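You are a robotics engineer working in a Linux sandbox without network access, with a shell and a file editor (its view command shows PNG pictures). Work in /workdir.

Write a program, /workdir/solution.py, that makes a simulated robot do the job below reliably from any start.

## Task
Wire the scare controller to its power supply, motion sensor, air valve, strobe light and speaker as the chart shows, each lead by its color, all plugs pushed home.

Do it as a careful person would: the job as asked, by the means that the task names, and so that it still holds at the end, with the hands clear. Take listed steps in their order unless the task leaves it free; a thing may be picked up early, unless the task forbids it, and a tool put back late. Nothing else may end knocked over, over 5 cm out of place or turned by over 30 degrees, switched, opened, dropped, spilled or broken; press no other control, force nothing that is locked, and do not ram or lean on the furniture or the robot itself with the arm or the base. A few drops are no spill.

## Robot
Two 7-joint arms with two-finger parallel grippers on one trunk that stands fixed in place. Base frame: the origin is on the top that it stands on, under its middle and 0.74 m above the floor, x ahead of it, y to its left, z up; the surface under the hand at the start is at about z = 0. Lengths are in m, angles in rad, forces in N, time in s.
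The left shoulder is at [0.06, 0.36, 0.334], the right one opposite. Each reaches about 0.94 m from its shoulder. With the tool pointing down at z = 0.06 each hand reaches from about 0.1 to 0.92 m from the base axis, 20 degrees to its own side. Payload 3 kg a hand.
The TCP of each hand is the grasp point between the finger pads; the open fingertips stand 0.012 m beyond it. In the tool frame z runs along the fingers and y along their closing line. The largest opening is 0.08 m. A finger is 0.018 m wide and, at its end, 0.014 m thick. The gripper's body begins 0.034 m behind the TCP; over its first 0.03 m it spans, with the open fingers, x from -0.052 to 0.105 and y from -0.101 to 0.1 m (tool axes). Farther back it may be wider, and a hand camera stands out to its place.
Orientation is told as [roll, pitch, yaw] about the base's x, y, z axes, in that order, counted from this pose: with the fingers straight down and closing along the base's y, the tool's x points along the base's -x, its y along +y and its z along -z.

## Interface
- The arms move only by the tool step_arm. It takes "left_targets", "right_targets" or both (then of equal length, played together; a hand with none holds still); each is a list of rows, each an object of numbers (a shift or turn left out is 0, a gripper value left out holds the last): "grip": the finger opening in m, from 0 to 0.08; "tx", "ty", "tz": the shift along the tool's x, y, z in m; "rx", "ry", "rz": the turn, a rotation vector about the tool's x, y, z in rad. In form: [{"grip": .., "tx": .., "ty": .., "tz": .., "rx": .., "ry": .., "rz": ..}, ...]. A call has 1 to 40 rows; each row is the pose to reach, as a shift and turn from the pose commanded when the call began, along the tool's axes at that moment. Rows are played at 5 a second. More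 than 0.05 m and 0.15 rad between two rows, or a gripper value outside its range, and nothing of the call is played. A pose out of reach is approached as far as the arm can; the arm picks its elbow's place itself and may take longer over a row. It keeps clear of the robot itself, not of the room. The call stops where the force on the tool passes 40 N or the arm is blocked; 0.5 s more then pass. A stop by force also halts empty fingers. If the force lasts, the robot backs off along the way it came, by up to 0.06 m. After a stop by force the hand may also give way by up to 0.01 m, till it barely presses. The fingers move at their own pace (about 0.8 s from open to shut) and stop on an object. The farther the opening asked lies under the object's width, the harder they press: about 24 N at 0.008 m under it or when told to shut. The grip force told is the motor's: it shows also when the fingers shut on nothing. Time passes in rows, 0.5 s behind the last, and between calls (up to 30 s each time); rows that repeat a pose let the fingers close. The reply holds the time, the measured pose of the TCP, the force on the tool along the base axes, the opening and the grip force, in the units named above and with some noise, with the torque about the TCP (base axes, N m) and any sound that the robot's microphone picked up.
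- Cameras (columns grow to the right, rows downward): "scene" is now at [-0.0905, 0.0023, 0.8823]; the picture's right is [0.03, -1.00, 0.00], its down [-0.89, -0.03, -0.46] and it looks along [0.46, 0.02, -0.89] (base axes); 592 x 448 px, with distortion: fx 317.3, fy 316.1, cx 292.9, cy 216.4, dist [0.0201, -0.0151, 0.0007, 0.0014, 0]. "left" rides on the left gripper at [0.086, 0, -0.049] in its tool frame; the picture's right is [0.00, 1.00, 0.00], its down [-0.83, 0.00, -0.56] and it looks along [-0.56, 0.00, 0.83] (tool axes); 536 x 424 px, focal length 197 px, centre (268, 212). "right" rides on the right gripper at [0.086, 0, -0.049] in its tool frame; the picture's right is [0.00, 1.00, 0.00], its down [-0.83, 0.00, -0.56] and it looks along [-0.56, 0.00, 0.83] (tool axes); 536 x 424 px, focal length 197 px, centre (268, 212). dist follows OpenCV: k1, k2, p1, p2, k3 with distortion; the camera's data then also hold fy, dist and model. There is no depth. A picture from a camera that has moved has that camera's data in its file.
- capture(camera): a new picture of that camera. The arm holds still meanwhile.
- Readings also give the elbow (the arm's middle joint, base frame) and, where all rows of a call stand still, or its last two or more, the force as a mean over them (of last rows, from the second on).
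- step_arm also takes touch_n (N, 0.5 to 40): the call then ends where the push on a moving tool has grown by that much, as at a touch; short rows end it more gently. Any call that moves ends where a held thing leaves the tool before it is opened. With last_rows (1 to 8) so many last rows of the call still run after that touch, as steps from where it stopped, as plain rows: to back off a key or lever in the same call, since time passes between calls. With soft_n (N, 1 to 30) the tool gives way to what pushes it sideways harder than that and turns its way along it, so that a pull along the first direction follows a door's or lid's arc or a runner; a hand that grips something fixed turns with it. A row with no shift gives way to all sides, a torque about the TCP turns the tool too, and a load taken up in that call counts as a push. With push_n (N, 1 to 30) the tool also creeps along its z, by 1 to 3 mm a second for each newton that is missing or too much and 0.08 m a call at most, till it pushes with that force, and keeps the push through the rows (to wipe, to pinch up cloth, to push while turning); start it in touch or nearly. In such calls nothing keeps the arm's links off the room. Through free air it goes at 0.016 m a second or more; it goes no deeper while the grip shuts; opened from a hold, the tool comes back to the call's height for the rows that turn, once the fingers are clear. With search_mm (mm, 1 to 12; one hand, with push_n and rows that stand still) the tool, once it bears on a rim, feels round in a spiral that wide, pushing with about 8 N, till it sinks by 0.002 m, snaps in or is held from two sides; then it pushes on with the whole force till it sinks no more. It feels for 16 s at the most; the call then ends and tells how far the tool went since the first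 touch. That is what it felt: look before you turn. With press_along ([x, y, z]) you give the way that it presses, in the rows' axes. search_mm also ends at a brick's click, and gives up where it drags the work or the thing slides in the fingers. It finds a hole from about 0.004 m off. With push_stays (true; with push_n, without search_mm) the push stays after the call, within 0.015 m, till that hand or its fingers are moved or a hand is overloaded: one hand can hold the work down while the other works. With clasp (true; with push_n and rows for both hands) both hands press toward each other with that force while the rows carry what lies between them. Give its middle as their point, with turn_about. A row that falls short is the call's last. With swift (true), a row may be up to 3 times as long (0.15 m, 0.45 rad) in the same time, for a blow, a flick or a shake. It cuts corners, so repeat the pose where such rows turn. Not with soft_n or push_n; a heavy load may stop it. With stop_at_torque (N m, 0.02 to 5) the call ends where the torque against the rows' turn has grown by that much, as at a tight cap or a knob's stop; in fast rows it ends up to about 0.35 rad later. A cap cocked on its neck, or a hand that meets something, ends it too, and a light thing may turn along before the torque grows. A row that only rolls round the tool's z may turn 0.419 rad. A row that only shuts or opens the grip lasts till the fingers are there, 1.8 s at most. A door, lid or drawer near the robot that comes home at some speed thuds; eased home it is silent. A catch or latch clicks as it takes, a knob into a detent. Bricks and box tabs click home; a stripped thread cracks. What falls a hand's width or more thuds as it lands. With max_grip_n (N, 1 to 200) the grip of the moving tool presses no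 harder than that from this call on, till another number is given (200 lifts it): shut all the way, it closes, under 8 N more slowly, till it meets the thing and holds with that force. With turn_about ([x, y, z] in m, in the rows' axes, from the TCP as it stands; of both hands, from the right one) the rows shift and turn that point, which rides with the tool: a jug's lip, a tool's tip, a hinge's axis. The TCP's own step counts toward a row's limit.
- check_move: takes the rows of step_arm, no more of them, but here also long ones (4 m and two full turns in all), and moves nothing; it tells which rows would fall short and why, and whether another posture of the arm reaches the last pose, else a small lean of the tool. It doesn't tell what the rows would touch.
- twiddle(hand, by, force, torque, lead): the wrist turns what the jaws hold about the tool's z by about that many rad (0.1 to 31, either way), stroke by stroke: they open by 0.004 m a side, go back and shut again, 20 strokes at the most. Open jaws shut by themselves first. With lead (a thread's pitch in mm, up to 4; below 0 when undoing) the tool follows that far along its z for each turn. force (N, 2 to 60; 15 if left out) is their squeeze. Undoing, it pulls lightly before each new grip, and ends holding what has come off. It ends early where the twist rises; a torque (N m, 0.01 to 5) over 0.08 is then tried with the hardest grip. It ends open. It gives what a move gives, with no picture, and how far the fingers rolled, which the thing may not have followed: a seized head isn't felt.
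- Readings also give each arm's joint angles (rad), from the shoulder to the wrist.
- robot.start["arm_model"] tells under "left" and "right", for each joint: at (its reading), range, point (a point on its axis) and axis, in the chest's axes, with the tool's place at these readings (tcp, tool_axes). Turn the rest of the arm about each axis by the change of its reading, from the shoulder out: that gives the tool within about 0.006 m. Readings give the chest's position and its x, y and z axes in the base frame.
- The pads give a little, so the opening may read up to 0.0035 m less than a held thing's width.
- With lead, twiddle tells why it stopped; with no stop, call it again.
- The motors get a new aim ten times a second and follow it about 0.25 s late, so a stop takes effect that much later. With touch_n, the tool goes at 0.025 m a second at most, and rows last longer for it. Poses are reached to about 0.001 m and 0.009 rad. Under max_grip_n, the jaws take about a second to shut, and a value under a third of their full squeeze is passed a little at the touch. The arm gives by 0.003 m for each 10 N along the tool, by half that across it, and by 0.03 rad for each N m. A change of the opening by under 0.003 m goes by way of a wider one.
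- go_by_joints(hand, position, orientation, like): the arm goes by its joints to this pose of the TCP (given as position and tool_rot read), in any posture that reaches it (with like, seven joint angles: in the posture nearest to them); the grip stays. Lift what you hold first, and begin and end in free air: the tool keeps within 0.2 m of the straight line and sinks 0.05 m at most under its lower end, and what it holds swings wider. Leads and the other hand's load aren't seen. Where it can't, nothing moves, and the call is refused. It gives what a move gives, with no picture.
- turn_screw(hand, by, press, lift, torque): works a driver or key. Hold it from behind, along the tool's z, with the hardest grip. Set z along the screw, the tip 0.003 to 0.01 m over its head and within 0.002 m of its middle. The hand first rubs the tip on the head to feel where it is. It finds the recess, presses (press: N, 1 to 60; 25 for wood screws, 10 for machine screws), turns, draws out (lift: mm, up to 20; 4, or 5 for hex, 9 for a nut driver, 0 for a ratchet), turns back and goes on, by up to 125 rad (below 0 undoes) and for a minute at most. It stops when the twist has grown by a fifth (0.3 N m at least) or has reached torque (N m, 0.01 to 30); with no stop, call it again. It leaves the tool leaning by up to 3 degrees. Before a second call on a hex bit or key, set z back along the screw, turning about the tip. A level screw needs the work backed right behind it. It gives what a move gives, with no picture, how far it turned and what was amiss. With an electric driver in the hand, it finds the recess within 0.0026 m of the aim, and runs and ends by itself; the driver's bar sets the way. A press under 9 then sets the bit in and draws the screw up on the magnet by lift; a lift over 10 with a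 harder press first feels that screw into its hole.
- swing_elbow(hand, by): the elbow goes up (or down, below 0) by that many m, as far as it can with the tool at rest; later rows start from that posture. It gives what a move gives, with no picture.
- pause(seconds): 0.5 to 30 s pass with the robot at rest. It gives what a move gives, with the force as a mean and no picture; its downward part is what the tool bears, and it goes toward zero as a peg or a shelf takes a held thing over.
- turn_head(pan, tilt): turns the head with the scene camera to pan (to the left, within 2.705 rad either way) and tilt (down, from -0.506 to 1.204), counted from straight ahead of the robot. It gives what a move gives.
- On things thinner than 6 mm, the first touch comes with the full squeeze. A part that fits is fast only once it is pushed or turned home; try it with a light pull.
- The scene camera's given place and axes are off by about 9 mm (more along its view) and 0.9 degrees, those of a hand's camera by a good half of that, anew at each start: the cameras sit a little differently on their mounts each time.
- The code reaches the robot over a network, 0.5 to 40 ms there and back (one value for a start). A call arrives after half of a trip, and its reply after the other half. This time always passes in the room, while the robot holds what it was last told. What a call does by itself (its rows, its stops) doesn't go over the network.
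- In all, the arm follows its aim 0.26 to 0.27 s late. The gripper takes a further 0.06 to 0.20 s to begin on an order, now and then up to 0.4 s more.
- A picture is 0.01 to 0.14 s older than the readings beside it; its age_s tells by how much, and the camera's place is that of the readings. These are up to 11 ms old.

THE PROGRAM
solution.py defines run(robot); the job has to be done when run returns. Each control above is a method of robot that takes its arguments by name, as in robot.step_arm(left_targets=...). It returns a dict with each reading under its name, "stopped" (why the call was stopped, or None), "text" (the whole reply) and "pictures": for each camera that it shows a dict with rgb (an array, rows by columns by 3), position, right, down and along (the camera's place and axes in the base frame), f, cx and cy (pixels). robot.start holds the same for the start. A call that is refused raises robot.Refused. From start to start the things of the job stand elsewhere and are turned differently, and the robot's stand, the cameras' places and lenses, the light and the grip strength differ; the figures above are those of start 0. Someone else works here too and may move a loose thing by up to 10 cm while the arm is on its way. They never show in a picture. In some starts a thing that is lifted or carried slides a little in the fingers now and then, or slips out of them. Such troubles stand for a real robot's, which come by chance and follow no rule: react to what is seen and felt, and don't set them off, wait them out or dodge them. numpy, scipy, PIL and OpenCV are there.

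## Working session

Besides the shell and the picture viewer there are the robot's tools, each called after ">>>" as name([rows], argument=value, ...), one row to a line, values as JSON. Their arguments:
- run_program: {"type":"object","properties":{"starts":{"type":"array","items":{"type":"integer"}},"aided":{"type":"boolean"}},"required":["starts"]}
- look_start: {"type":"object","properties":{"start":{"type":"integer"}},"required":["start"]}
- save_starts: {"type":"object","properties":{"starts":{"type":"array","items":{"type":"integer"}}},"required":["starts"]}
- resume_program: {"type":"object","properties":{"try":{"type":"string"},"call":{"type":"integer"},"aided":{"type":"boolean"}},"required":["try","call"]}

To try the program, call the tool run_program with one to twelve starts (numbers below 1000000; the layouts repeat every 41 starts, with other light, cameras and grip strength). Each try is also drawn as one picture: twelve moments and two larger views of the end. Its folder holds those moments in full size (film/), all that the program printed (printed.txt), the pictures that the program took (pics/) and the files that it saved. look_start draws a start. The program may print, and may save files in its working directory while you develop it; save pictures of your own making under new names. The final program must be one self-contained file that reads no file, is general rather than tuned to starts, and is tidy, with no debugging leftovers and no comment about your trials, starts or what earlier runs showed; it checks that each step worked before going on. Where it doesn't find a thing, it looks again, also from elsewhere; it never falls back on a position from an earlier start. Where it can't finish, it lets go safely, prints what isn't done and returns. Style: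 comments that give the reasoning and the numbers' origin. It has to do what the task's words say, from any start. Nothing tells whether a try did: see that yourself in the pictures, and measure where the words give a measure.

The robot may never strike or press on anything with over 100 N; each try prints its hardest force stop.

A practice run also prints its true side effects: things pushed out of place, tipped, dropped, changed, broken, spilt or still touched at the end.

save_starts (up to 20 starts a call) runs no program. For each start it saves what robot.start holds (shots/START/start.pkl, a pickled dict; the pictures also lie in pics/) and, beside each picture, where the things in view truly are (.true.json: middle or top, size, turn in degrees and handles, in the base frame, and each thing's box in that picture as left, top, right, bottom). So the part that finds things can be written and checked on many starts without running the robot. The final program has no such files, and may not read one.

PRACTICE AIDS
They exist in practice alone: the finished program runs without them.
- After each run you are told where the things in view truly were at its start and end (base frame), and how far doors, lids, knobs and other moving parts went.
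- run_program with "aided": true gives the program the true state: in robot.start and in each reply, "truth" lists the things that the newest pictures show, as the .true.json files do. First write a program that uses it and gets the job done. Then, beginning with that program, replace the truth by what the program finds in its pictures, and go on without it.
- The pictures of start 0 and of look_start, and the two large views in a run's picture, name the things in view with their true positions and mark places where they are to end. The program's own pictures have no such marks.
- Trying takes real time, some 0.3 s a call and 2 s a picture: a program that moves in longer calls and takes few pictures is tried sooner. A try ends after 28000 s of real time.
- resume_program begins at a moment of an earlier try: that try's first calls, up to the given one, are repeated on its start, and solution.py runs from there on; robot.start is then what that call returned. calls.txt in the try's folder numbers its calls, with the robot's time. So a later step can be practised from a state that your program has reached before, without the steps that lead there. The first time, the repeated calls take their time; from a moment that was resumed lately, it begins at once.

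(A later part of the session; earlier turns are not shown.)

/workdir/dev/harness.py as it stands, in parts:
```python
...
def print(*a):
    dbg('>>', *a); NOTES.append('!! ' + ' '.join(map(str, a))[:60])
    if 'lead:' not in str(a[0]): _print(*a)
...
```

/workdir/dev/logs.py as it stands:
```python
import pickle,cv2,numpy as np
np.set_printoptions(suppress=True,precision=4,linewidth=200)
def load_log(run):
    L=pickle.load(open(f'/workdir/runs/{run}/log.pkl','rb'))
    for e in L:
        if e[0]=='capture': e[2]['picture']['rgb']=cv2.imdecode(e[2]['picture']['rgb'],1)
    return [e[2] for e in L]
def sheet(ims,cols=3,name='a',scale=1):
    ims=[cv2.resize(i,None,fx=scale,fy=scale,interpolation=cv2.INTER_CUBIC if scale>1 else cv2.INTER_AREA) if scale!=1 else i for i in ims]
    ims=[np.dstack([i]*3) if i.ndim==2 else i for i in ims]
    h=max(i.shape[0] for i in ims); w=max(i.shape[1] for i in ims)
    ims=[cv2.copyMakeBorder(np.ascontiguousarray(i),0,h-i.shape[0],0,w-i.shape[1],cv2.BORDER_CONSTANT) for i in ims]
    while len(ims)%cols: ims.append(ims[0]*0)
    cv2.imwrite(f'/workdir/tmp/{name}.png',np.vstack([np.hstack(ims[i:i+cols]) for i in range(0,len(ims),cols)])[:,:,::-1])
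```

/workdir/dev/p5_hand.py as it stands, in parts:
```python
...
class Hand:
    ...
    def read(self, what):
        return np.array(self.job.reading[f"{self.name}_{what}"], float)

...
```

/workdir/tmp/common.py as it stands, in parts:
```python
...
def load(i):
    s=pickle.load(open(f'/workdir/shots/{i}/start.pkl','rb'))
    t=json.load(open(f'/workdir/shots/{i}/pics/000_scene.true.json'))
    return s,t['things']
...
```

```bash
cd /workdir/dev; cat > seat.py <<'E'
# when do plugs sit in sockets, by truth
from logs import *
import sys,re
SY=np.array([0.270, 0.170, 0.088, 0.044, 0.0, -0.044, -0.088, -0.170, -0.263, -0.370])
COL={0:'black',3:'black',1:'yellow',2:'yellow',4:'green',9:'green',5:'blue',8:'blue',6:'red',7:'red'}
for run in sys.argv[1:]:
    L=pickle.load(open(f'/workdir/runs/{run}/log.pkl','rb')); txt=open(f'/workdir/runs/{run}/log.txt').read().split('\n')
    by=float([l for l in txt if l.startswith('sockets')][-1].split('] [')[1].split()[1])
    state={}; print(run,by); step=''
    for l in txt:
        if l.startswith('== step'): step=l
        m=re.search(r'picture (\d+)',l)
        if not m: continue
        e=L[int(m.group(1))][2]
        for t in e['truth'] or []:
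            if t['name'].endswith('plug'):
                c=t['centre']
                for s in range(10):
                    if COL[s]==t['name'].split()[0]:
                        x=c[0]-0.002*(COL[s] in('yellow','green'))
                        if abs(c[1]-by-SY[s])<0.006 and abs(c[2]-0.042)<0.006 and x>0.42:
                            g=round((0.436-x)*1000)
                            if s in state and abs(state[s]-g)>1 or s not in state and g>1: print('   socket',s,'gap',g,'pic',m.group(1),'t',e['reading']['clock'],step)
                            state[s]=g
        for s in list(state):
            T=[t for t in e['truth'] or [] if t['name']==COL[s]+' plug']
            if len(T)==2 and not any(abs(t['centre'][1]-by-SY[s])<0.006 and abs(t['centre'][2]-0.042)<0.006 and t['centre'][0]>0.42 for t in T):
                print('   socket',s,'OUT pic',m.group(1),'t',e['reading']['clock'],step); del state[s]
E
python3 seat.py 012_start{0,20,5,16,3,24}
```

```text
012_start0 0.045
   socket 8 OUT pic 75 t 494.6 == step 478.3 black 3 across left in 0.52
012_start20 0.0951
   socket 3 OUT pic 80 t 519.6 == step 494.9 red 6 along right move 1.73
012_start5 0.0447
012_start16 -0.0552
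012_start3 0.0451
   socket 5 gap 6 pic 43 t 250.9 == step 236.8 yellow 2 across left in 0.0
   socket 8 gap 3 pic 43 t 250.9 == step 236.8 yellow 2 across left in 0.0
012_start24 0.0445
```

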